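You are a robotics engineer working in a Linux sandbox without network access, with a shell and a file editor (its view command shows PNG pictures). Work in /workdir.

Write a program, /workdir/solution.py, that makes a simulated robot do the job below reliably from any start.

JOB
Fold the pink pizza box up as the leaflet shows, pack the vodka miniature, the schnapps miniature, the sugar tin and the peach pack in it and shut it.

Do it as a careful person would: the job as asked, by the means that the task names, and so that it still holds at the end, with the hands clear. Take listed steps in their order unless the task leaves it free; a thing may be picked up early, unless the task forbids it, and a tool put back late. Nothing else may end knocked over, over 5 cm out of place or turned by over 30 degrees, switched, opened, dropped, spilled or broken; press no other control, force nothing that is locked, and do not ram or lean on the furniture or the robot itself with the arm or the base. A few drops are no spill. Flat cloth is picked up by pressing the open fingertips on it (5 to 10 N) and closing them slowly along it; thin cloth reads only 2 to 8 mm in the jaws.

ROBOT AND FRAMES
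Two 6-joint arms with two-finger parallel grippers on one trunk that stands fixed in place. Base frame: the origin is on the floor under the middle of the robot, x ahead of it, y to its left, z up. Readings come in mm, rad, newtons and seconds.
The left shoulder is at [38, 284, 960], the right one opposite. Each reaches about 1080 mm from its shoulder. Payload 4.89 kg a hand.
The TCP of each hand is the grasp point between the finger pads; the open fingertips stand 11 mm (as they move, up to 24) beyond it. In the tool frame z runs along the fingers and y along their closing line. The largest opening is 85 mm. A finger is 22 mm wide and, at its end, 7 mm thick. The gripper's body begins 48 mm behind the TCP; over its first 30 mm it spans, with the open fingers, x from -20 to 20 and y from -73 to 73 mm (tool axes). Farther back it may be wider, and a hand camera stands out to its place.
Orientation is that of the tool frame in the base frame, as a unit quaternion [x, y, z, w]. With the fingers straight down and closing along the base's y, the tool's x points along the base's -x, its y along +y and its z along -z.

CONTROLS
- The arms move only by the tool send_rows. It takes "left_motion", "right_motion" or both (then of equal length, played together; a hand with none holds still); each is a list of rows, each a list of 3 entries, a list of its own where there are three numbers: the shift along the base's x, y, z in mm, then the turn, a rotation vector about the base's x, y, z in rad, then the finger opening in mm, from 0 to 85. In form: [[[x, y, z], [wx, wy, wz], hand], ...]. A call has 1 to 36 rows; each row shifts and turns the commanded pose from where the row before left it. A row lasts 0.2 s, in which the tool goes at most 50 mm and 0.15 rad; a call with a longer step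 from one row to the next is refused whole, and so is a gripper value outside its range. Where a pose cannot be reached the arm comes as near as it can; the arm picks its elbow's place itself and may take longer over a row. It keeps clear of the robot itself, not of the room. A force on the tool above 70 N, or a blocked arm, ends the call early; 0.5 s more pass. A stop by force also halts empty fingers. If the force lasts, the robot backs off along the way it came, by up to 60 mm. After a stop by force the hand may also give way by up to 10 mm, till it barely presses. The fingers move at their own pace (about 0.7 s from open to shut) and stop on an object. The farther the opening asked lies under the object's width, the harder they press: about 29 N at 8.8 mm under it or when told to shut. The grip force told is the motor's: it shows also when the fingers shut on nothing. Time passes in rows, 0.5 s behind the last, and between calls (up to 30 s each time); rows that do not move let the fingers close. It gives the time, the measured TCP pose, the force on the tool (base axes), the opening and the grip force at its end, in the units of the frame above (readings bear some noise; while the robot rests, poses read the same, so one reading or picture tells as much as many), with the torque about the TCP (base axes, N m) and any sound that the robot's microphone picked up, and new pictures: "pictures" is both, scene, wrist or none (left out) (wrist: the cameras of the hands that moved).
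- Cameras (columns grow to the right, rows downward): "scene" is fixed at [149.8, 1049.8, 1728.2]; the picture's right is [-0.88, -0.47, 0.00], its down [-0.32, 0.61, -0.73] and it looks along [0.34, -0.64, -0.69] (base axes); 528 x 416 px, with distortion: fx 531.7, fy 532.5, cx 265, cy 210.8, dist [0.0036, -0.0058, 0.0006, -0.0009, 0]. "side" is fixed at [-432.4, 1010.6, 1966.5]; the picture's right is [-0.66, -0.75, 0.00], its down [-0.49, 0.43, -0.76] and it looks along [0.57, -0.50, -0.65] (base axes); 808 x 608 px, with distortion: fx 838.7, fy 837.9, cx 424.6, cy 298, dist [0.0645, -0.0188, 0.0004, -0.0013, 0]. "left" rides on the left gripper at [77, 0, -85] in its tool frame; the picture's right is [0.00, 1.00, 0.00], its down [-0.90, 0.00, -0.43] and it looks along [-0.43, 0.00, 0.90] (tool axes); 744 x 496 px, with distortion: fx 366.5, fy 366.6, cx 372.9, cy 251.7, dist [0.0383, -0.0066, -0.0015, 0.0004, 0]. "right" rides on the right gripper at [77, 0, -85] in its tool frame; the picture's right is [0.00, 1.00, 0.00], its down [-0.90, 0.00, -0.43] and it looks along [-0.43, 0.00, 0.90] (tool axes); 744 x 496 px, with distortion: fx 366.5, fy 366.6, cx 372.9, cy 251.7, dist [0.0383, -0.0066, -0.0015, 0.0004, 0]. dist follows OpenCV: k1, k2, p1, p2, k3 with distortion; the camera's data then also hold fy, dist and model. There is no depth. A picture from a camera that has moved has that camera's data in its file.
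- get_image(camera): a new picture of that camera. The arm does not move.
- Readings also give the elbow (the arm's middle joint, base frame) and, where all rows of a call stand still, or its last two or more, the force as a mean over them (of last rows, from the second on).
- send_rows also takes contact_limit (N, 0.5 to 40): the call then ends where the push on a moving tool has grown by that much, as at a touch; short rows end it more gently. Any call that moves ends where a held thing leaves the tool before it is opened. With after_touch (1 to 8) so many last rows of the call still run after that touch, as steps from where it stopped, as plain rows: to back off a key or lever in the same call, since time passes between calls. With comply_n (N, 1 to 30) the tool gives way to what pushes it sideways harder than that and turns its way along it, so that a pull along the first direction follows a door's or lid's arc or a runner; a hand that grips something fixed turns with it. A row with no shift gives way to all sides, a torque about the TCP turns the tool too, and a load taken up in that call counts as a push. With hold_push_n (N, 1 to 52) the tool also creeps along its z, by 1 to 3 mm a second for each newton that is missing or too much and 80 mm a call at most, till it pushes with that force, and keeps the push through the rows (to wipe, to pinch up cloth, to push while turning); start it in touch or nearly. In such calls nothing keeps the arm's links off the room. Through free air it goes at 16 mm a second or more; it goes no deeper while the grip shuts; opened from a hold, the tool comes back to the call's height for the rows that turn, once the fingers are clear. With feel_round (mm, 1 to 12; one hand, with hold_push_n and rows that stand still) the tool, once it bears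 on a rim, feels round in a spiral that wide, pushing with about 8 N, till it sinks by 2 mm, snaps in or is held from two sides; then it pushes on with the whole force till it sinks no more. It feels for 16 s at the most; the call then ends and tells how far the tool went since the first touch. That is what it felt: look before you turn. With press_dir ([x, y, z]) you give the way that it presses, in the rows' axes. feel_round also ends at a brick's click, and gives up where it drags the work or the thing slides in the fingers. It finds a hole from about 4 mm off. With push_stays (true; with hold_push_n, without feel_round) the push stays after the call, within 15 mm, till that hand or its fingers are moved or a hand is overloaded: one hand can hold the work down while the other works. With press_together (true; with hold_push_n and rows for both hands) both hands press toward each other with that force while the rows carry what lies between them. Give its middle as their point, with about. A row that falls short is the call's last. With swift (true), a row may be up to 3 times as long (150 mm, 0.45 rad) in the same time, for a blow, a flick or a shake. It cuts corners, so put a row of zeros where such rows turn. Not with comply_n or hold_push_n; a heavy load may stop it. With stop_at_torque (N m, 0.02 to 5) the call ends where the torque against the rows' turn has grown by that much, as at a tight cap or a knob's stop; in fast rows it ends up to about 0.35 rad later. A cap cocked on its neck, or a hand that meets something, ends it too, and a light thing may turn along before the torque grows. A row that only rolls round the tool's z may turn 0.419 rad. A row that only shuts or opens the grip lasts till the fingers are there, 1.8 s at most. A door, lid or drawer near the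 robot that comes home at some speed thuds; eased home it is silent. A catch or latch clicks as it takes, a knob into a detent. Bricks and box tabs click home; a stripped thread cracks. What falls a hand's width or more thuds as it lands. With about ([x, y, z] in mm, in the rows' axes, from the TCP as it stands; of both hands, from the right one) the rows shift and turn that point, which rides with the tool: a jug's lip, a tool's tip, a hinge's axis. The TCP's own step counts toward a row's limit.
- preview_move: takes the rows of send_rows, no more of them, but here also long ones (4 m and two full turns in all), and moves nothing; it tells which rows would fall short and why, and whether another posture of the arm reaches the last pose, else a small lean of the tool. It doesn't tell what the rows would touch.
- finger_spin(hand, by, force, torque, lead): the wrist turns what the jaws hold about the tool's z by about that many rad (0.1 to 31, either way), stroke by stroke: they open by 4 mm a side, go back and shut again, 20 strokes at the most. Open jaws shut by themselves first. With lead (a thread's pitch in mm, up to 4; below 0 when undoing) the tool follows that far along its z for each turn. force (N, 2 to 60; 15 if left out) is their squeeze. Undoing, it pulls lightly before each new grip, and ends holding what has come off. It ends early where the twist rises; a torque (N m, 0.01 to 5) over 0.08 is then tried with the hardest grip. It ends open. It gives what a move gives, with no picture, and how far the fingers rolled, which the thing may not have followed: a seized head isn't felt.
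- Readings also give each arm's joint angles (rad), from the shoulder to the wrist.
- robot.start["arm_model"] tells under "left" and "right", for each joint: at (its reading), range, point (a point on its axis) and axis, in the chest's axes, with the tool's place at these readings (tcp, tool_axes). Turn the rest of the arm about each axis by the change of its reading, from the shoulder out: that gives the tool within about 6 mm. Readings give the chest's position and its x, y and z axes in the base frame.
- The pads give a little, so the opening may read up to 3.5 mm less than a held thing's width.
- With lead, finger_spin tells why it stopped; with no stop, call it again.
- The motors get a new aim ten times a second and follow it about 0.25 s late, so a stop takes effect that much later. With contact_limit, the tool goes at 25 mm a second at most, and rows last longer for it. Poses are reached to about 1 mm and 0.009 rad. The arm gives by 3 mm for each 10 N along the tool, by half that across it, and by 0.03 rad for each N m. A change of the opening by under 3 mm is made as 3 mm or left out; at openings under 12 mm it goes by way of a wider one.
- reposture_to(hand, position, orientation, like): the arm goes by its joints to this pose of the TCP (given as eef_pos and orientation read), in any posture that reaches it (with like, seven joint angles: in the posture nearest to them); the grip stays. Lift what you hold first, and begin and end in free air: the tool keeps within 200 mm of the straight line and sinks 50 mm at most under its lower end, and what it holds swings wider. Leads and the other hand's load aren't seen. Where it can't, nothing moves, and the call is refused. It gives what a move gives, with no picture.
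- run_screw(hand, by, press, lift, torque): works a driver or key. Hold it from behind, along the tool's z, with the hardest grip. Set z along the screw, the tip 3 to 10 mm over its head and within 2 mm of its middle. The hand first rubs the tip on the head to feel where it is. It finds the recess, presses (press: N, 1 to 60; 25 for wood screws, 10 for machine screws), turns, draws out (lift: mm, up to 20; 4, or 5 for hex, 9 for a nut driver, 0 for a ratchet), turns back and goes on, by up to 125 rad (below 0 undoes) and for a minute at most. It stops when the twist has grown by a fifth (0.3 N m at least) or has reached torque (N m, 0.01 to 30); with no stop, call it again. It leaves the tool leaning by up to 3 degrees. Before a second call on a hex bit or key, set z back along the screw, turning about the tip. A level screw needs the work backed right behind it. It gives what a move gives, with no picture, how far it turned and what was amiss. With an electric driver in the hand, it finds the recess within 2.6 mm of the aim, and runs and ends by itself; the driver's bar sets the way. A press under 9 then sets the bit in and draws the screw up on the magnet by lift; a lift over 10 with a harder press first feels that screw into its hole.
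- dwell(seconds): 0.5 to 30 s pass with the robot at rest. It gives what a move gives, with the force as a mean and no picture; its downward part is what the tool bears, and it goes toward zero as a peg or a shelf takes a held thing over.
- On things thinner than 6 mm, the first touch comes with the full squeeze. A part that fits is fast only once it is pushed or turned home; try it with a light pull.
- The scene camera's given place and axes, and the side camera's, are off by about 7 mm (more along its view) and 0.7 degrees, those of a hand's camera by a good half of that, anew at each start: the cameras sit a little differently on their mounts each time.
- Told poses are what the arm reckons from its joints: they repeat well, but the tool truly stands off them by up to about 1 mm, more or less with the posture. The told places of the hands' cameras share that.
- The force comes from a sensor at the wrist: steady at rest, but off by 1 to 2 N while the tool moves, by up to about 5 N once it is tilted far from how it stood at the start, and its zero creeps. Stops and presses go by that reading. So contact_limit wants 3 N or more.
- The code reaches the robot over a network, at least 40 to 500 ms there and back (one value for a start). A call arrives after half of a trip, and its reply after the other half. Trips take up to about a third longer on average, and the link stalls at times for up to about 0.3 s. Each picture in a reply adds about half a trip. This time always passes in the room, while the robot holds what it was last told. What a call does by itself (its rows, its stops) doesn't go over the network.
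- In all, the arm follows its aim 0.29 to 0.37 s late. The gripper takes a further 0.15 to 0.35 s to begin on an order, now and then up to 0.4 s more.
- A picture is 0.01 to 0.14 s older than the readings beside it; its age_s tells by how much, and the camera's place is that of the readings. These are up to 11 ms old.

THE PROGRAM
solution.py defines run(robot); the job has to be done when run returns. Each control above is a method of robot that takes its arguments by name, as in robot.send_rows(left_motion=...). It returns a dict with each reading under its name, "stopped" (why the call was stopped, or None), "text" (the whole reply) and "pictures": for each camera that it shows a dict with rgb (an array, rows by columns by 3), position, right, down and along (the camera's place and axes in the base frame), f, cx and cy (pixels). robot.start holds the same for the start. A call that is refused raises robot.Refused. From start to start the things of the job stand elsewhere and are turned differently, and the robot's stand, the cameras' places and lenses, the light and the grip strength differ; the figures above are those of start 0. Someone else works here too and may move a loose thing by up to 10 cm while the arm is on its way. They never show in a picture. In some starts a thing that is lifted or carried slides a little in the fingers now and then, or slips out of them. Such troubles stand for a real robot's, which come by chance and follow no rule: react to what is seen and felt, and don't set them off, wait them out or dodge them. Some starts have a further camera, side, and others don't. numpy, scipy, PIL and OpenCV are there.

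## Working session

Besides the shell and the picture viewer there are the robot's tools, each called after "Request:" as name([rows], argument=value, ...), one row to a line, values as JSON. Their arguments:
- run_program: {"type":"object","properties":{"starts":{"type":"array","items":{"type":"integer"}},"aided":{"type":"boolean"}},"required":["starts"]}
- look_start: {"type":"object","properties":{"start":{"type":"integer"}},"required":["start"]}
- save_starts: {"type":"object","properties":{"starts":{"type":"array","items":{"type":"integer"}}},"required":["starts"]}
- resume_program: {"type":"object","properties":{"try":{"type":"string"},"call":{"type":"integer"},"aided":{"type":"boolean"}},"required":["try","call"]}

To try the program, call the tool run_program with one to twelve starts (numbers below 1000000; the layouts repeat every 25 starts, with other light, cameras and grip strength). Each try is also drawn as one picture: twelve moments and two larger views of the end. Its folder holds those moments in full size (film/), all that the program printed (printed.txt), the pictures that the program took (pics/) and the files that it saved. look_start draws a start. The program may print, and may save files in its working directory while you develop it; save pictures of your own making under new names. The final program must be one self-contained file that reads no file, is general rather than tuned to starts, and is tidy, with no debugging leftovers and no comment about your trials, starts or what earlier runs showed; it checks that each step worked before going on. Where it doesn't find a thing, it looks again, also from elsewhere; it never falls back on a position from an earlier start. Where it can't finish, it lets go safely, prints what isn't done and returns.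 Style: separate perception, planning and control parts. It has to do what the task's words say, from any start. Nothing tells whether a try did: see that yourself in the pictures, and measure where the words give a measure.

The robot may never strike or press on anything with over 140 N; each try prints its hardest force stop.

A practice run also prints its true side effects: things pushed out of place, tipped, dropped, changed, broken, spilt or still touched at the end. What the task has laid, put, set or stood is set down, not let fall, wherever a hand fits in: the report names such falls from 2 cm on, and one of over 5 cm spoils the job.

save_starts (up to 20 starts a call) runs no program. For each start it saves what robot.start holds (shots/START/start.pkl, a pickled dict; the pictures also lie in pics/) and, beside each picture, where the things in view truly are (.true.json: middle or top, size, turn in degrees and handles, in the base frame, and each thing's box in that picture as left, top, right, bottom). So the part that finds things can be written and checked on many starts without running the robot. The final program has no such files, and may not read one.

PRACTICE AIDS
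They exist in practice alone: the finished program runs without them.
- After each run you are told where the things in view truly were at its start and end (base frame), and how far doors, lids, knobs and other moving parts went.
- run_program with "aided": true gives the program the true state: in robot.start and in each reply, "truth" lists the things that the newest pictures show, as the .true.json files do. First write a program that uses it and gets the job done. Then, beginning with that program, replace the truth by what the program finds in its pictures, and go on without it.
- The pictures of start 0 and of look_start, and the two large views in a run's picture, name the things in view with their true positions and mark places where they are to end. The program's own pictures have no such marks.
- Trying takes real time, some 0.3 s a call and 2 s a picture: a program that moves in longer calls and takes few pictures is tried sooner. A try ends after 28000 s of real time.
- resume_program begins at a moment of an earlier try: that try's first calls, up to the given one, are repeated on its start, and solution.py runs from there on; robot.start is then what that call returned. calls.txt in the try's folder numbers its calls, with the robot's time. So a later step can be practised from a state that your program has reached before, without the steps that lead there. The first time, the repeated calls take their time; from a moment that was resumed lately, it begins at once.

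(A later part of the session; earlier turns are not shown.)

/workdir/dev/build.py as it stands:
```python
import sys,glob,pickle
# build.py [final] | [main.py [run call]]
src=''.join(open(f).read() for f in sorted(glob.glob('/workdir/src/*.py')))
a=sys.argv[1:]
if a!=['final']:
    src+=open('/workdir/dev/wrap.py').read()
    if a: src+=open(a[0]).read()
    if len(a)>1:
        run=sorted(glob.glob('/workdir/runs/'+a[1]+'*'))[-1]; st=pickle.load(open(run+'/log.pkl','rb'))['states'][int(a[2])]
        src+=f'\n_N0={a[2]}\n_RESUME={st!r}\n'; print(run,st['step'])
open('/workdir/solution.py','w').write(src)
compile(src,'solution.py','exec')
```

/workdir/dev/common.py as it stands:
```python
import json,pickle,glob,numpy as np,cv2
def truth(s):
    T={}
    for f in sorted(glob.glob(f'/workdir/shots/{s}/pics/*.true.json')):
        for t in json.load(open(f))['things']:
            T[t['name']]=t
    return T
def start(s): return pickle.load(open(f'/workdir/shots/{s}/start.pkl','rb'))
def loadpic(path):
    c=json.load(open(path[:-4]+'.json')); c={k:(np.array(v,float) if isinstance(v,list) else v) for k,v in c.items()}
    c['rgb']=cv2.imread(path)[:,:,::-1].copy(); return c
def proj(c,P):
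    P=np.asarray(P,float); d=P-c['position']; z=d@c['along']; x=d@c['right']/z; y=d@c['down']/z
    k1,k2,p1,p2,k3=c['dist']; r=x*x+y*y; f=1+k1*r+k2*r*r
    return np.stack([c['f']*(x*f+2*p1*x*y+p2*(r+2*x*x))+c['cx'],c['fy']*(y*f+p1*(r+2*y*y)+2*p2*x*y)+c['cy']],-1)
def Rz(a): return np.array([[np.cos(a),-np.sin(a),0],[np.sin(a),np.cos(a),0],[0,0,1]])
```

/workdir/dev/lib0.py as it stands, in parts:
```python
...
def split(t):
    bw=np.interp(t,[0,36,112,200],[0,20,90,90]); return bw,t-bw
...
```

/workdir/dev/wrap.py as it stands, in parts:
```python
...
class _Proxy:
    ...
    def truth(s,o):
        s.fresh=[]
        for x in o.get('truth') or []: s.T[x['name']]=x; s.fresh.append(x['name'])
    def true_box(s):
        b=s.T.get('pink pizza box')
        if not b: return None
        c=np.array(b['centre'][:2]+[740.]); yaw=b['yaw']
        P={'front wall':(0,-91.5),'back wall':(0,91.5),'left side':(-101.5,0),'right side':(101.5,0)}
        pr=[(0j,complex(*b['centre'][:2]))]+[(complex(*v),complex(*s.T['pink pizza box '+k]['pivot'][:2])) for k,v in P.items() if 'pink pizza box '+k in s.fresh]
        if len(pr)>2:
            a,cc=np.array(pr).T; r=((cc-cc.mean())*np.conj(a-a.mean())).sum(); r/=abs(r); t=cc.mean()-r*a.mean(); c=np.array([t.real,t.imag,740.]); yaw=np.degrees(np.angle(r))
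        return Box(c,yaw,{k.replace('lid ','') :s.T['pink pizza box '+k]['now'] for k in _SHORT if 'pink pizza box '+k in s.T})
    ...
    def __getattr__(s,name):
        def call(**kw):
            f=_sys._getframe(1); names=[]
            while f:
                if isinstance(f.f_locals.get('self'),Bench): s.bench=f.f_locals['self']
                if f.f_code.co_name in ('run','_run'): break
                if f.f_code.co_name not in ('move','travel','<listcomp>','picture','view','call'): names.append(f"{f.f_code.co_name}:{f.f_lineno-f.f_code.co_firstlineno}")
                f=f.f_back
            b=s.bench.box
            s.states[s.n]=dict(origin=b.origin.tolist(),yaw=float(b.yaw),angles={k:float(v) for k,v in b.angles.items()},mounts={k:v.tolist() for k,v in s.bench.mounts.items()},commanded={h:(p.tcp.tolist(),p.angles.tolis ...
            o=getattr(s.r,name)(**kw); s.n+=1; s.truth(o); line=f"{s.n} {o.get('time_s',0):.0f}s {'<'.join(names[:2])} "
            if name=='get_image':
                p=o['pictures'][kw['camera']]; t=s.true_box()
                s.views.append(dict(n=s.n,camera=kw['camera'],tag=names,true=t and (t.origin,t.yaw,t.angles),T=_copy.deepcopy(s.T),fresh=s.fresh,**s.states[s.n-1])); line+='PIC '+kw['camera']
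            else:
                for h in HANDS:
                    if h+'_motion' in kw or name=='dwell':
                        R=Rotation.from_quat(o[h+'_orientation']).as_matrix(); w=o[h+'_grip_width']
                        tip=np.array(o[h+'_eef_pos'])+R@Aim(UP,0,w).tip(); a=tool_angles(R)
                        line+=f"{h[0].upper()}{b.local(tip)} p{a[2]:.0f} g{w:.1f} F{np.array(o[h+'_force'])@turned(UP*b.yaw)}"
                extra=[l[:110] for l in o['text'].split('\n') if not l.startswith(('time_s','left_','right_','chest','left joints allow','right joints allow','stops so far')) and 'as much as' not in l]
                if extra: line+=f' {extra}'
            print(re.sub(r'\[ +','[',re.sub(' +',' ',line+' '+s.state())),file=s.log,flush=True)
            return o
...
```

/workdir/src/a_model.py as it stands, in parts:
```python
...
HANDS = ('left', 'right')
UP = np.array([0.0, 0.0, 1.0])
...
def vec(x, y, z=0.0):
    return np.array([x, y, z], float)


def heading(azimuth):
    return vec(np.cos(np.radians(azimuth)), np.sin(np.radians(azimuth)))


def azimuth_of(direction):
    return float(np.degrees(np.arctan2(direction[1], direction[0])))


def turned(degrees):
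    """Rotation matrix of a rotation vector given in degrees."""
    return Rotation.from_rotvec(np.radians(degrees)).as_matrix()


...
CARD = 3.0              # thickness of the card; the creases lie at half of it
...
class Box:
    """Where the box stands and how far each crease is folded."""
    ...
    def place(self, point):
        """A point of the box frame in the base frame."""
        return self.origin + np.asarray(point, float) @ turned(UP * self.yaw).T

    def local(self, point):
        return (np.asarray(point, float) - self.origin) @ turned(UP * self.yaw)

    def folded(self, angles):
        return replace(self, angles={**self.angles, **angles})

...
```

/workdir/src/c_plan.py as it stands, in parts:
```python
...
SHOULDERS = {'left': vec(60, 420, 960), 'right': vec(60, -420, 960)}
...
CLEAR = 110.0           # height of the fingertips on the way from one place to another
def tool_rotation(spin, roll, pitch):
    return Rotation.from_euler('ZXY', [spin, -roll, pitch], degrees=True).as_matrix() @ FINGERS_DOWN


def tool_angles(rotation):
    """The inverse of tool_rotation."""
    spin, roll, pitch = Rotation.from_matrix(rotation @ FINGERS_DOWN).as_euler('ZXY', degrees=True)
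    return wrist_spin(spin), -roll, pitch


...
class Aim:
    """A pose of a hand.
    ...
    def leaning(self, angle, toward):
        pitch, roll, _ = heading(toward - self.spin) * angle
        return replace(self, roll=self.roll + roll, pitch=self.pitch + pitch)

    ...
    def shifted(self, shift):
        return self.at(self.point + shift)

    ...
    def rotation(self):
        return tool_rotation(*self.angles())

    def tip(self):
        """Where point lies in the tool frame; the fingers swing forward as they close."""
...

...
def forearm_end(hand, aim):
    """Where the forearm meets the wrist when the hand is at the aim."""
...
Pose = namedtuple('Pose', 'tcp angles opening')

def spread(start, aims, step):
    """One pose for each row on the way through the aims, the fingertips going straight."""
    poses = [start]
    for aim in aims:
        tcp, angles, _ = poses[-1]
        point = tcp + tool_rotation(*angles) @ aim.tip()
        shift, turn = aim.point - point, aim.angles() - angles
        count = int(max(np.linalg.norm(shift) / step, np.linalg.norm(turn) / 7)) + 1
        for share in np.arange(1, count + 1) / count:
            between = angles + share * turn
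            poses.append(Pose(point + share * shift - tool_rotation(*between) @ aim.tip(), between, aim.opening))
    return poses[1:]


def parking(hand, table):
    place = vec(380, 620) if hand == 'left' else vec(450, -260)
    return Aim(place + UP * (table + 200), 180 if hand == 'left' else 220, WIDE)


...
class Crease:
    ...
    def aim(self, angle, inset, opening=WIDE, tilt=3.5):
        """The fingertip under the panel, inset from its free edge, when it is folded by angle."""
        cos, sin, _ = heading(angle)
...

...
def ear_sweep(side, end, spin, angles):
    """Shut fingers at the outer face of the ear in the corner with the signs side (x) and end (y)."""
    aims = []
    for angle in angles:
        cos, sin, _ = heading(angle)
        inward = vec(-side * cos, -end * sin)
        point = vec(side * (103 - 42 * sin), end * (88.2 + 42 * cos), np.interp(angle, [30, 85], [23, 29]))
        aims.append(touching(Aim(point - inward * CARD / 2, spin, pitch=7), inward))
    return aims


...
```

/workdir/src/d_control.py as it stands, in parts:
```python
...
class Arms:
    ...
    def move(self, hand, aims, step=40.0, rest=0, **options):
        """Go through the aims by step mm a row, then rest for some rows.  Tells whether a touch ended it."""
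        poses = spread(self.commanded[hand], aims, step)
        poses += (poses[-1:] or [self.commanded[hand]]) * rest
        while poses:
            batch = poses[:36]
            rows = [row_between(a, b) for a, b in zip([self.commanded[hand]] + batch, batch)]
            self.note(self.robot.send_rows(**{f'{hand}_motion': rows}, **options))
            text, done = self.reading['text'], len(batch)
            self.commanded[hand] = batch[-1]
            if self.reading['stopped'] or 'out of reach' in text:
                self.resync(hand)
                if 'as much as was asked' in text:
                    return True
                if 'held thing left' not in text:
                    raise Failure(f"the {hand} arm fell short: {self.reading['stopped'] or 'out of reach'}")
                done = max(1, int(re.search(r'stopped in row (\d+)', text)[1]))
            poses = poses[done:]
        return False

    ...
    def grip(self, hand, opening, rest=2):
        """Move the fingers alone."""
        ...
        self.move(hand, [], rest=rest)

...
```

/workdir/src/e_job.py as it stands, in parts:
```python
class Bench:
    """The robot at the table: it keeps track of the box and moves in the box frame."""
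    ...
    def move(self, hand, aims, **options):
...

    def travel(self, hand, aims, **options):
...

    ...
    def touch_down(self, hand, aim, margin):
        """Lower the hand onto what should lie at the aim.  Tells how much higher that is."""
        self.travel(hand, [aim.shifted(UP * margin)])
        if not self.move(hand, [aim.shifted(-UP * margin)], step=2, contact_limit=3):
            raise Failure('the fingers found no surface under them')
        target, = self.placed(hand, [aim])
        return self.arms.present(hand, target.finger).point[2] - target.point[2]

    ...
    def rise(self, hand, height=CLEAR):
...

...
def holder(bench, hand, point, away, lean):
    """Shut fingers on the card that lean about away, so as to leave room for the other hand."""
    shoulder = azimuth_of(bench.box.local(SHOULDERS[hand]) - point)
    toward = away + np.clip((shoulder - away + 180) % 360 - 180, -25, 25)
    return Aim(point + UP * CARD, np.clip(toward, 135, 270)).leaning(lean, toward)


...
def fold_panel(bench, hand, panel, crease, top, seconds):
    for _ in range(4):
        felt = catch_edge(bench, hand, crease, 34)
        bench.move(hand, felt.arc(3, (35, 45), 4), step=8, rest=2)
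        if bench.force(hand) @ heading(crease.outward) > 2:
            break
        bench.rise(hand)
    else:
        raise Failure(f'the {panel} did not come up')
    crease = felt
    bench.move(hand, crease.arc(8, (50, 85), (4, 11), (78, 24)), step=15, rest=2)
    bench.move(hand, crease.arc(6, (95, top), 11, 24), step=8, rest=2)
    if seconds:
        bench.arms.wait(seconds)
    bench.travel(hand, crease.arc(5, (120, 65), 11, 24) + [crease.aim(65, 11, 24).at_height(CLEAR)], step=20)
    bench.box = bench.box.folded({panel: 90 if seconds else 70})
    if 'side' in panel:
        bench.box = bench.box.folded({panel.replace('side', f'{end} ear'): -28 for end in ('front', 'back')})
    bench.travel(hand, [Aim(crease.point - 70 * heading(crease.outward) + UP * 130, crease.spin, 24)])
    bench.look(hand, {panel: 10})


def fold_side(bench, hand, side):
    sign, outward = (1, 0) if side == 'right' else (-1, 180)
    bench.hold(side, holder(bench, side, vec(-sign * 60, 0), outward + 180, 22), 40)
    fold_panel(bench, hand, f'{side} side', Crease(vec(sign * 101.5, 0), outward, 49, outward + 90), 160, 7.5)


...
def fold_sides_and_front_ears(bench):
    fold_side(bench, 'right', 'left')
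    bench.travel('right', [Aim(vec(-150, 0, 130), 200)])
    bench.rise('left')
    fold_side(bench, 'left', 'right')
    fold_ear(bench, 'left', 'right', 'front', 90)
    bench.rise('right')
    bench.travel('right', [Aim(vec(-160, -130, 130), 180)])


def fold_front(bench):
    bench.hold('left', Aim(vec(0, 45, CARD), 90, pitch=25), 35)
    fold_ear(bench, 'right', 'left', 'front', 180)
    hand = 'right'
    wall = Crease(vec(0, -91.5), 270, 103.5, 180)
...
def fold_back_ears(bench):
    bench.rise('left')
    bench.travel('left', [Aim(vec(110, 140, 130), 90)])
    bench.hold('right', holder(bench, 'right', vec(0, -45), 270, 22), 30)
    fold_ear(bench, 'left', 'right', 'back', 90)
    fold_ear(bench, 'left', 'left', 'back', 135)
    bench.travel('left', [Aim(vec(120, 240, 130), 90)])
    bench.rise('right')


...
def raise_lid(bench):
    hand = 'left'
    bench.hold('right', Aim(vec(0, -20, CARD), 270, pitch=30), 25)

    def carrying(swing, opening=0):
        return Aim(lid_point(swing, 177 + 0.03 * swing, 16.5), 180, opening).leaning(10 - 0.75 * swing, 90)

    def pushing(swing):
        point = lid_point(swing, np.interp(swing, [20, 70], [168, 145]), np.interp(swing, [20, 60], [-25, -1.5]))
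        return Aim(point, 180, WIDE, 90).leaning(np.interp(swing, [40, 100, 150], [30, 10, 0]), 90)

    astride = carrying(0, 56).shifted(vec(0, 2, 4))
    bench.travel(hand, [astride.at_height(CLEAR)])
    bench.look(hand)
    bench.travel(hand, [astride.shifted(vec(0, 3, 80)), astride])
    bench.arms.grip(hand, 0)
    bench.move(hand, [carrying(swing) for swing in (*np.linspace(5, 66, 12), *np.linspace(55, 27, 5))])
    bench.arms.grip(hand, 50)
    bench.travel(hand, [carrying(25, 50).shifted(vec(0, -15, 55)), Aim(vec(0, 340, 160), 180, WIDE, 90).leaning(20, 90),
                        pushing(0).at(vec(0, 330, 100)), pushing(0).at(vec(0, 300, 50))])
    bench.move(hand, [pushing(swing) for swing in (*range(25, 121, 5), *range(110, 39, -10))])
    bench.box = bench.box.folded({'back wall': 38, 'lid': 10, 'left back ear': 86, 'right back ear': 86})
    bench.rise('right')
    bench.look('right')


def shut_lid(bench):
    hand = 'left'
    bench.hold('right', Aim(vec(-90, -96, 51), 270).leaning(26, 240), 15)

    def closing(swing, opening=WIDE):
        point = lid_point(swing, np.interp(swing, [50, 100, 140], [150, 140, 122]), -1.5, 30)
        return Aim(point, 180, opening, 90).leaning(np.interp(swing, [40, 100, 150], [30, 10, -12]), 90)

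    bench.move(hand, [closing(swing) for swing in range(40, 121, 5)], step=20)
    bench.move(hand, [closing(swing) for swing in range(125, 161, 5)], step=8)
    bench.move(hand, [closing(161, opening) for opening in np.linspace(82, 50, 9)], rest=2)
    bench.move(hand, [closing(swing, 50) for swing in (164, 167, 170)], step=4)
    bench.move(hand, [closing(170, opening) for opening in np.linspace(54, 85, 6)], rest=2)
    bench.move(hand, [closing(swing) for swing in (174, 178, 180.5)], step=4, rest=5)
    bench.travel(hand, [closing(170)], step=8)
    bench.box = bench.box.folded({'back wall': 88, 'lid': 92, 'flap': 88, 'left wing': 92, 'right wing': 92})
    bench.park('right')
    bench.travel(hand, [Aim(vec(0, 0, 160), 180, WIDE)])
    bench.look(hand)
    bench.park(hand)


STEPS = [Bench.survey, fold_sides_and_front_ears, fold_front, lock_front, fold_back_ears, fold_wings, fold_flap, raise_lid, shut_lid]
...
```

View /workdir/dev/m.png

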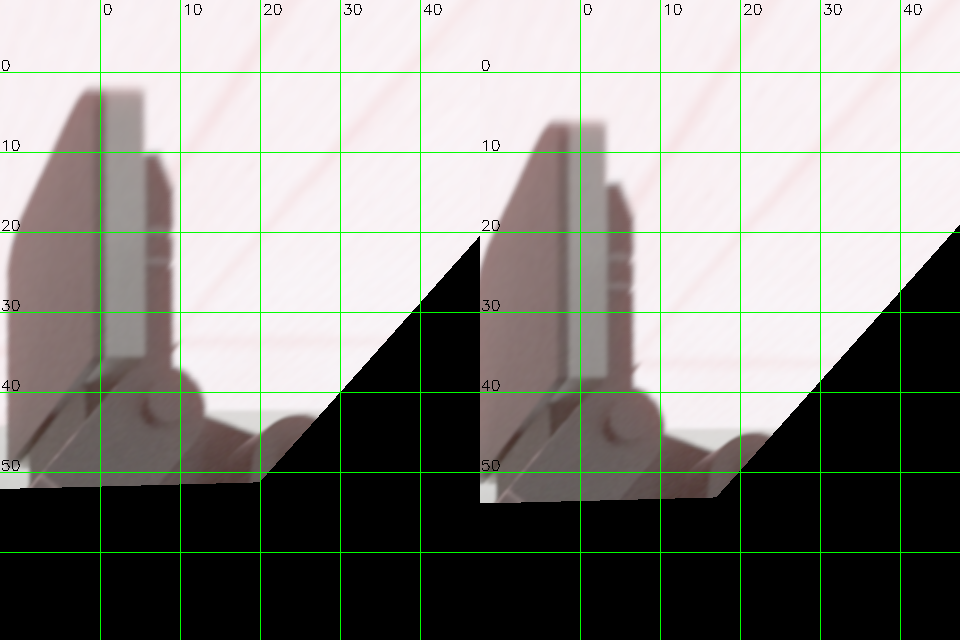

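```bash
cd /workdir && sed -i 's/else vec(450, -260)/else vec(420, -150)/' src/c_plan.py && cat > dev/dry.py <<'E'
from dv import *
import dv,sys
from scipy.spatial.distance import cdist
W=pickle.load(open('/workdir/dev/walls.pkl','rb'))
def spheres(hand,tcp,R,w):
    sp,ro,pi=tool_angles(R); aim=Aim(tcp,sp,w,None,ro,pi); aim=aim.shifted(R@aim.tip()); side=1 if hand=='left' else -1
    S=SHOULDERS[hand]; e=forearm_end(hand,aim); d=e-S; D=np.linalg.norm(d); n=heading(azimuth_of(d)+90); up=np.cross(d/D,n)
    a=(425**2-392**2+D*D)/(2*D); el=S+d/D*a+up*np.sqrt(max(425**2-a*a,0)); o=-side*n; z=R[:,2]; wr=tcp-242*z; j5=e+134*o; l=(wr-j5)/100
    C=[(S+138*o,el+138*o,56),(el+160*o,el-10*o,58),(el,e,42),(e-5*o,j5,42),(j5-20*l,wr,42),(wr-20*z,tcp-110*z,42),(tcp-60*z+55*R[:,1],tcp-60*z-55*R[:,1],20),(tcp+R@vec(77,25,-95),tcp+R@vec(77,-25,-95),20)]
    C+=[(aim.point+s*(w/2+5)*R[:,1]-8*z,aim.point+s*(w/2+12)*R[:,1]-50*z,12) for s in(1,-1)]
    j6=np.degrees(np.arctan2(np.cross(-l,R[:,0])@-z,-l@R[:,0]))
    return np.concatenate([np.c_[np.linspace(p,q,k),[r]*k,[i]*k] for i,(p,q,r) in enumerate(C) for k in[int(np.linalg.norm(p-q)/25)+2]]),D,j6
NAMES='upper elbow fore w1 w2 w3 knuck cam fing fing'.split()
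class Fake:
    def __init__(s,i):
        s.start=start(i); s.i=i; s.st={h:[np.array(s.start[h+'_eef_pos']),Rotation.from_quat(s.start[h+'_orientation']).as_matrix(),85.] for h in HANDS}; s.worst={}; s.t=0
        s.sp={h:spheres(h,*s.st[h])[0] for h in HANDS}
        t=truth(i)['pink pizza box']; s.box=Box(vec(*t['centre'][:2],740),t['yaw'])
    def rec(s,k,v,what):
        if v<s.worst.get(k,(1e9,))[0]: s.worst[k]=(round(v),what)
    def reply(s,text='',stopped=None):
        o=dict(text=text+'\nheard: click, click',stopped=stopped)
        for h,(p,R,w) in s.st.items(): o.update({h+'_eef_pos':p,h+'_orientation':Rotation.from_matrix(R).as_quat(),h+'_force':np.zeros(3),h+'_grip_width':w})
        return o
    def dwell(s,seconds): s.t+=seconds; return s.reply()
    def send_rows(s,**kw):
        f=sys._getframe(1); names=[]
        while f:
            if f.f_code.co_name not in('move','travel','<module>','<listcomp>'): names.append(f"{f.f_code.co_name}:{f.f_lineno-f.f_code.co_firstlineno}")
            f=f.f_back
        tag=names[-1]+'>'+names[0]
        for h in HANDS:
            rows=kw.get(h+'_motion',[]); st=s.st[h]; other=HANDS[h=='left']
            if 'contact_limit' in kw: rows=rows[:len(rows)//2]
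            for k,(d,w,g) in enumerate(rows):
                assert np.linalg.norm(d)<=50 and np.linalg.norm(w)<=.15 and 0<=g<=85,(tag,d,w,g)
                st[0]=st[0]+d; st[1]=Rotation.from_rotvec(w).as_matrix()@st[1]; st[2]=g; s.t+=.2
                if k%2 and k<len(rows)-1: continue
                a,D,j6=spheres(h,*st); s.sp[h]=a; b=s.sp[other]
                M=cdist(a[:,:3],b[:,:3])-a[:,3:4]-b[:,3]; u,v=np.unravel_index(M.argmin(),M.shape)
                s.rec('arm '+names[-1].split(':')[0],M.min(),f'{tag} {h[0]}{NAMES[int(a[u,4])]}-{NAMES[int(b[v,4])]}')
                s.rec('reach',(816-D)*4,tag); s.rec('j6',(175-abs(j6))*3,tag); s.rec('near',D-170,tag)
                s.rec('wall',(a[:,:3]@W[s.i][0]-W[s.i][1]-a[:,3]).min(),tag)
        s.t+=.75
        return s.reply('as much as was asked','x') if 'contact_limit' in kw else s.reply()
class Big:
    def __matmul__(s,o): return 9
    def __getitem__(s,i): return -9
    def __sub__(s,o): return s
for i in ([int(x) for x in sys.argv[1:]] or range(25)):
    f=Fake(i); b=Bench(f)
    b.view=lambda c:None; b.look=lambda *a,**k:None; b.force=lambda h:Big()
    dv.search_box=lambda *a:f.box; dv.calibrate=lambda *a:(replace(f.box,origin=f.box.origin.copy()),{}); dv.agreement=lambda *a:1
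    try:
        for step in STEPS: step(b)
    except Failure as e: print('FAIL',step.__name__,e)
    print(i,round(f.t),[(k.split()[0],)+v for k,v in f.worst.items() if v[0]<22])
E
cd dev; time python3 dry.py | cut -c1-420
```

```text
0 543 [('near', -4, 'raise_lid:18>raise_lid:18'), ('arm', 3, 'fold_sides_and_front_ears:1>fold_panel:11 rknuck-knuck'), ('arm', 1, 'fold_wings:6>fold_panel:18 rcam-w2'), ('arm', 10, 'raise_lid:20>raise_lid:20 lfing-w3'), ('arm', -28, 'shut_lid:13>shut_lid:13 lcam-knuck')]
1 541 [('arm', 3, 'fold_sides_and_front_ears:1>fold_panel:11 rknuck-knuck'), ('arm', 10, 'fold_wings:4>fold_wings:4 rw2-w2'), ('arm', 10, 'raise_lid:20>raise_lid:20 lfing-w3'), ('arm', -28, 'shut_lid:13>shut_lid:13 lcam-knuck')]
2 542 [('arm', 3, 'fold_sides_and_front_ears:1>fold_panel:11 rknuck-knuck'), ('arm', 8, 'fold_wings:6>fold_panel:18 rcam-w2'), ('arm', 10, 'raise_lid:20>raise_lid:20 lfing-w3'), ('arm', -28, 'shut_lid:13>shut_lid:13 lcam-knuck')]
3 539 [('reach', -119, 'fold_wings:6>catch_edge:3'), ('arm', 3, 'fold_sides_and_front_ears:1>fold_panel:11 rknuck-knuck'), ('arm', 3, 'fold_wings:4>fold_wings:4 rw3-w2'), ('arm', 10, 'raise_lid:20>raise_lid:20 lfing-w3'), ('arm', -28, 'shut_lid:13>shut_lid:13 lcam-knuck')]
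4 541 [('arm', 3, 'fold_sides_and_front_ears:1>fold_panel:11 rknuck-knuck'), ('arm', 11, 'fold_wings:6>fold_panel:18 rcam-w2'), ('arm', 10, 'raise_lid:20>raise_lid:20 lfing-w3'), ('arm', -28, 'shut_lid:13>shut_lid:13 lcam-knuck')]
5 543 [('arm', 3, 'fold_sides_and_front_ears:1>fold_panel:11 rknuck-knuck'), ('arm', 5, 'fold_wings:6>fold_panel:18 rcam-w2'), ('arm', 10, 'raise_lid:20>raise_lid:20 lfing-w3'), ('arm', -28, 'shut_lid:13>shut_lid:13 lcam-knuck')]
6 541 [('near', -60, 'raise_lid:14>raise_lid:14'), ('arm', 3, 'fold_sides_and_front_ears:1>fold_panel:11 rknuck-knuck'), ('arm', 1, 'fold_wings:6>fold_panel:18 rcam-w2'), ('arm', 10, 'raise_lid:20>raise_lid:20 lfing-w3'), ('arm', -28, 'shut_lid:13>shut_lid:13 lcam-knuck')]
7 544 [('arm', 3, 'fold_sides_and_front_ears:1>fold_panel:11 rknuck-knuck'), ('arm', 2, 'fold_wings:6>fold_panel:18 rcam-w2'), ('arm', 10, 'raise_lid:20>raise_lid:20 lfing-w3'), ('arm', -28, 'shut_lid:13>shut_lid:13 lcam-knuck')]
8 540 [('arm', 3, 'fold_sides_and_front_ears:1>fold_panel:11 rknuck-knuck'), ('arm', 13, 'fold_wings:6>fold_panel:18 rcam-w2'), ('arm', 10, 'raise_lid:20>raise_lid:20 lfing-w3'), ('arm', -28, 'shut_lid:13>shut_lid:13 lcam-knuck')]
9 539 [('reach', -174, 'fold_wings:6>catch_edge:3'), ('arm', 3, 'fold_sides_and_front_ears:1>fold_panel:11 rknuck-knuck'), ('arm', 4, 'fold_wings:5>press:2 lupper-w1'), ('arm', 10, 'raise_lid:20>raise_lid:20 lfing-w3'), ('arm', -28, 'shut_lid:13>shut_lid:13 lcam-knuck')]
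10 547 [('arm', 3, 'fold_sides_and_front_ears:1>fold_panel:11 rknuck-knuck'), ('arm', 18, 'fold_wings:6>fold_panel:11 rknuck-knuck'), ('arm', 3, 'raise_lid:20>raise_lid:20 lcam-w2'), ('arm', -28, 'shut_lid:13>shut_lid:13 lcam-knuck')]
11 542 [('arm', 3, 'fold_sides_and_front_ears:1>fold_panel:11 rknuck-knuck'), ('arm', 7, 'fold_wings:4>fold_wings:4 rw2-w2'), ('arm', 10, 'raise_lid:20>raise_lid:20 lfing-w3'), ('arm', -28, 'shut_lid:13>shut_lid:13 lcam-knuck')]
12 539 [('reach', -202, 'fold_wings:6>catch_edge:3'), ('arm', 3, 'fold_sides_and_front_ears:1>fold_panel:11 rknuck-knuck'), ('arm', 8, 'fold_wings:5>hold:4 lupper-w2'), ('arm', 10, 'raise_lid:20>raise_lid:20 lfing-w3'), ('arm', -28, 'shut_lid:13>shut_lid:13 lcam-knuck')]
13 545 [('arm', 3, 'fold_sides_and_front_ears:1>fold_panel:11 rknuck-knuck'), ('arm', 5, 'fold_wings:6>fold_panel:18 rcam-w2'), ('arm', 10, 'raise_lid:20>raise_lid:20 lfing-w3'), ('arm', -28, 'shut_lid:13>shut_lid:13 lcam-knuck')]
14 547 [('arm', 3, 'fold_sides_and_front_ears:1>fold_panel:11 rknuck-knuck'), ('arm', 18, 'fold_wings:6>fold_panel:18 rcam-w2'), ('arm', 8, 'raise_lid:20>raise_lid:20 lfing-w3'), ('arm', -28, 'shut_lid:13>shut_lid:13 lcam-knuck')]
15 543 [('arm', 3, 'fold_sides_and_front_ears:1>fold_panel:11 rknuck-knuck'), ('arm', 1, 'fold_wings:6>fold_panel:18 rcam-w2'), ('arm', 10, 'raise_lid:20>raise_lid:20 lfing-w3'), ('arm', -28, 'shut_lid:13>shut_lid:13 lcam-knuck')]
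16 543 [('arm', 3, 'fold_sides_and_front_ears:1>fold_panel:11 rknuck-knuck'), ('arm', 3, 'fold_wings:6>fold_panel:18 rcam-w2'), ('arm', 10, 'raise_lid:20>raise_lid:20 lfing-w3'), ('arm', -28, 'shut_lid:13>shut_lid:13 lcam-knuck')]
17 545 [('arm', 3, 'fold_sides_and_front_ears:1>fold_panel:11 rknuck-knuck'), ('arm', 9, 'fold_wings:6>fold_panel:18 rcam-w2'), ('arm', 10, 'raise_lid:20>raise_lid:20 lfing-w3'), ('arm', -28, 'shut_lid:13>shut_lid:13 lcam-knuck')]
18 542 [('reach', -202, 'fold_wings:6>catch_edge:3'), ('arm', 3, 'fold_sides_and_front_ears:1>fold_panel:11 rknuck-knuck'), ('arm', 14, 'fold_wings:4>fold_wings:4 rw3-w2'), ('arm', 10, 'raise_lid:20>raise_lid:20 lfing-w3'), ('arm', -28, 'shut_lid:13>shut_lid:13 lcam-knuck')]
19 541 [('arm', 3, 'fold_sides_and_front_ears:1>fold_panel:11 rknuck-knuck'), ('arm', 15, 'fold_wings:6>fold_panel:11 rknuck-knuck'), ('arm', 10, 'raise_lid:20>raise_lid:20 lfing-w3'), ('arm', -28, 'shut_lid:13>shut_lid:13 lcam-knuck')]
20 545 [('reach', 9, 'fold_sides_and_front_ears:4>catch_edge:3'), ('arm', 3, 'fold_sides_and_front_ears:1>fold_panel:11 rknuck-knuck'), ('arm', 9, 'fold_wings:6>fold_panel:18 rcam-w2'), ('arm', 13, 'raise_lid:20>raise_lid:20 lfing-w3'), ('arm', -29, 'shut_lid:13>shut_lid:13 lcam-knuck')]
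21 545 [('arm', 3, 'fold_sides_and_front_ears:1>fold_panel:11 rknuck-knuck'), ('arm', 8, 'fold_wings:6>fold_panel:18 rcam-w2'), ('arm', 9, 'raise_lid:20>raise_lid:20 lfing-w3'), ('arm', -28, 'shut_lid:13>shut_lid:13 lcam-knuck')]
22 548 [('arm', 3, 'fold_sides_and_front_ears:1>fold_panel:11 rknuck-knuck'), ('arm', 18, 'fold_wings:6>fold_panel:11 rknuck-knuck'), ('arm', 7, 'raise_lid:20>raise_lid:20 lfing-w3'), ('arm', -28, 'shut_lid:13>shut_lid:13 lcam-knuck')]
23 546 [('arm', 3, 'fold_sides_and_front_ears:1>fold_panel:11 rknuck-knuck'), ('arm', 18, 'fold_wings:6>fold_panel:11 rknuck-knuck'), ('arm', 9, 'raise_lid:20>raise_lid:20 lfing-w3'), ('arm', -28, 'shut_lid:13>shut_lid:13 lcam-knuck')]
24 540 [('near', 5, 'raise_lid:14>raise_lid:14'), ('arm', 3, 'fold_sides_and_front_ears:1>fold_panel:11 rknuck-knuck'), ('arm', 5, 'fold_wings:6>catch_edge:3 rcam-upper'), ('arm', 10, 'raise_lid:20>raise_lid:20 lfing-w3'), ('arm', -28, 'shut_lid:13>shut_lid:13 lcam-knuck')]
real	0m24.105s
user	0m23.878s
sys	0m0.157s
```

```bash
cd /workdir && python3 - <<'E'
p='src/c_plan.py'; s=open(p).read()
a=s.index('def spread'); b=s.index('def parking')
s=s[:a]+'''def blend(start, end, share):
    """Tool angles between two others.  The lean changes evenly as seen from the room."""
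    spin = start[0] + share * (end[0] - start[0])
    first, last = (turned(UP * (angles[0] - spin)) @ vec(angles[2], angles[1]) for angles in (start, end))
    pitch, roll, _ = first + share * (last - first)
    return np.array([spin, roll, pitch])


def spread(start, aims, step):
    """One pose for each row on the way through the aims, the fingertips going straight."""
    poses = [start]
    for aim in aims:
        tcp, angles, _ = poses[-1]
        point = tcp + tool_rotation(*angles) @ aim.tip()
        shift = aim.point - point
        swing = np.degrees(np.linalg.norm((aim.rotation() - tool_rotation(*angles))[:, 2]))
        count = int(max(np.linalg.norm(shift) / step, np.hypot(aim.spin - angles[0], swing) / 7)) + 1
        for share in np.arange(1, count + 1) / count:
            between = blend(angles, aim.angles(), share)
            poses.append(Pose(point + share * shift - tool_rotation(*between) @ aim.tip(), between, aim.opening))
    return poses[1:]


'''+s[b:]
open(p,'w').write(s)
p='src/e_job.py'; s=open(p).read()
s=s.replace("Aim(point + UP * CARD, np.clip(toward, 135, 270)).leaning(lean, toward)","Aim(point + UP * CARD, toward, pitch=lean)")
s=s.replace("vec(-sign * 60, 0)","vec(70 if side == 'left' else -50, 0)")
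s=s.replace("crease.point - 70 * heading(crease.outward) + UP * 130","crease.point - 55 * heading(crease.outward) + UP * CLEAR")
s=s.replace('''    bench.rise(hand)
    bench.box = bench.box.folded({'front wall': 89.5''','''    bench.rise('left')
    shift = vec(0, -np.clip(560 - bench.box.local(SHOULDERS['left'])[1], 0, 95))
    if shift[1] < -10:
        wall = Aim(vec(0, -88, 28), 180)
        bench.travel(hand, [replace(wall, opening=30)], step=8)
        bench.arms.grip(hand, 0)
        bench.move(hand, [wall.shifted(shift)], step=10)
        bench.arms.grip(hand, 30)
        bench.box = replace(bench.box, origin=bench.box.place(shift))
    bench.rise(hand)
    bench.box = bench.box.folded({'front wall': 89.5''')
s=s.replace('''    bench.rise('left')
    bench.travel('left', [Aim(vec(110, 140, 130), 90)])''','''    bench.travel('left', [Aim(vec(110, 140, 130), 90)])''')
s=s.replace("leaning(26, 240), 15)","leaning(32, 235), 15)").replace("-1.5, 30)","-1.5, 45)")
open(p,'w').write(s)
p='dev/dry.py'; s=open(p).read()
s=s.replace("(tcp-60*z+55*R[:,1],tcp-60*z-55*R[:,1],20)","(tcp-70*z+(46+w/10)*R[:,1],tcp-70*z-(46+w/10)*R[:,1],19)")
open(p,'w').write(s)
E
cd dev; python3 dry.py | sed 's/fold_sides_and_front_ears/sides/g; s/raise_lid:[0-9]*>//g; s/shut_lid:[0-9]*>//g' | cut -c1-250
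```

```text
0 542 [('near', -4, 'raise_lid:18'), ('arm', 10, 'raise_lid:20 lfing-w3'), ('arm', 6, 'shut_lid:13 lcam-knuck')]
1 548 [('arm', 10, 'raise_lid:20 lfing-w3'), ('arm', 6, 'shut_lid:13 lcam-knuck')]
2 548 [('arm', 10, 'raise_lid:20 lfing-w3'), ('arm', 6, 'shut_lid:13 lcam-knuck')]
3 547 [('arm', 11, 'sides:5>fold_ear:7 lw2-w3'), ('arm', 13, 'fold_wings:4>fold_wings:4 rw3-w2'), ('arm', 10, 'raise_lid:20 lfing-w3'), ('arm', 6, 'shut_lid:13 lcam-knuck')]
4 547 [('arm', 10, 'raise_lid:20 lfing-w3'), ('arm', 6, 'shut_lid:13 lcam-knuck')]
5 543 [('arm', 10, 'raise_lid:20 lfing-w3'), ('arm', 6, 'shut_lid:13 lcam-knuck')]
6 548 [('near', -30, 'raise_lid:18'), ('arm', 10, 'raise_lid:20 lfing-w3'), ('arm', 6, 'shut_lid:13 lcam-knuck')]
7 543 [('arm', 10, 'raise_lid:20 lfing-w3'), ('arm', 6, 'shut_lid:13 lcam-knuck')]
8 547 [('arm', 10, 'raise_lid:20 lfing-w3'), ('arm', 6, 'shut_lid:13 lcam-knuck')]
9 547 [('arm', 12, 'sides:5>fold_ear:7 lw2-w3'), ('arm', 13, 'fold_wings:4>fold_wings:4 rw3-w2'), ('arm', 10, 'raise_lid:20 lfing-w3'), ('arm', 6, 'shut_lid:13 lcam-knuck')]
10 546 [('arm', 3, 'raise_lid:20 lcam-w2'), ('arm', 4, 'park:2 rfing-cam')]
11 550 [('arm', 10, 'raise_lid:20 lfing-w3'), ('arm', -1, 'shut_lid:13 lcam-knuck')]
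12 547 [('arm', 9, 'sides:5>fold_ear:7 lw2-w3'), ('arm', 12, 'fold_wings:4>fold_wings:4 rw3-w2'), ('arm', 10, 'raise_lid:20 lfing-w3'), ('arm', 6, 'shut_lid:13 lcam-knuck')]
13 545 [('arm', 10, 'raise_lid:20 lfing-w3'), ('arm', 6, 'shut_lid:13 lcam-knuck')]
14 547 [('arm', 8, 'raise_lid:20 lfing-w3'), ('arm', 2, 'shut_lid:13 lcam-knuck')]
15 542 [('arm', 10, 'raise_lid:20 lfing-w3'), ('arm', 6, 'shut_lid:13 lcam-knuck')]
16 542 [('arm', 10, 'raise_lid:20 lfing-w3'), ('arm', 6, 'shut_lid:13 lcam-knuck')]
17 544 [('arm', 10, 'raise_lid:20 lfing-w3'), ('arm', 6, 'shut_lid:13 lcam-knuck')]
18 550 [('arm', 19, 'sides:5>fold_ear:7 lw2-w3'), ('arm', 10, 'raise_lid:20 lfing-w3'), ('arm', -1, 'shut_lid:14 lcam-knuck')]
19 548 [('arm', 10, 'raise_lid:20 lfing-w3'), ('arm', 6, 'shut_lid:13 lcam-knuck')]
20 545 [('arm', 13, 'raise_lid:20 lfing-w3'), ('arm', 0, 'shut_lid:13 lcam-knuck')]
21 544 [('arm', 9, 'raise_lid:20 lfing-w3'), ('arm', 6, 'shut_lid:13 lcam-knuck')]
22 547 [('arm', 7, 'raise_lid:20 lfing-w3'), ('arm', 6, 'shut_lid:13 lcam-knuck')]
23 546 [('arm', 9, 'raise_lid:20 lfing-w3'), ('arm', 6, 'shut_lid:13 lcam-knuck')]
24 547 [('arm', 10, 'raise_lid:20 lfing-w3'), ('arm', 6, 'shut_lid:13 lcam-knuck')]
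```

```bash
cd /workdir && python3 - <<'E'
p='src/c_plan.py'; s=open(p).read()
s=s.replace("Aim(point - inward * CARD / 2, spin, pitch=7)","Aim(point - inward * CARD / 2, spin).leaning(6, 90 - 50 * side)")
open(p,'w').write(s)
p='src/e_job.py'; s=open(p).read()
s=s.replace("Aim(vec(0, -20, CARD), 270, pitch=30), 25)","Aim(vec(0, -32, CARD), 270, pitch=32), 25)")
open(p,'w').write(s)
E
python3 dev/build.py
```

```text
(no output)
```

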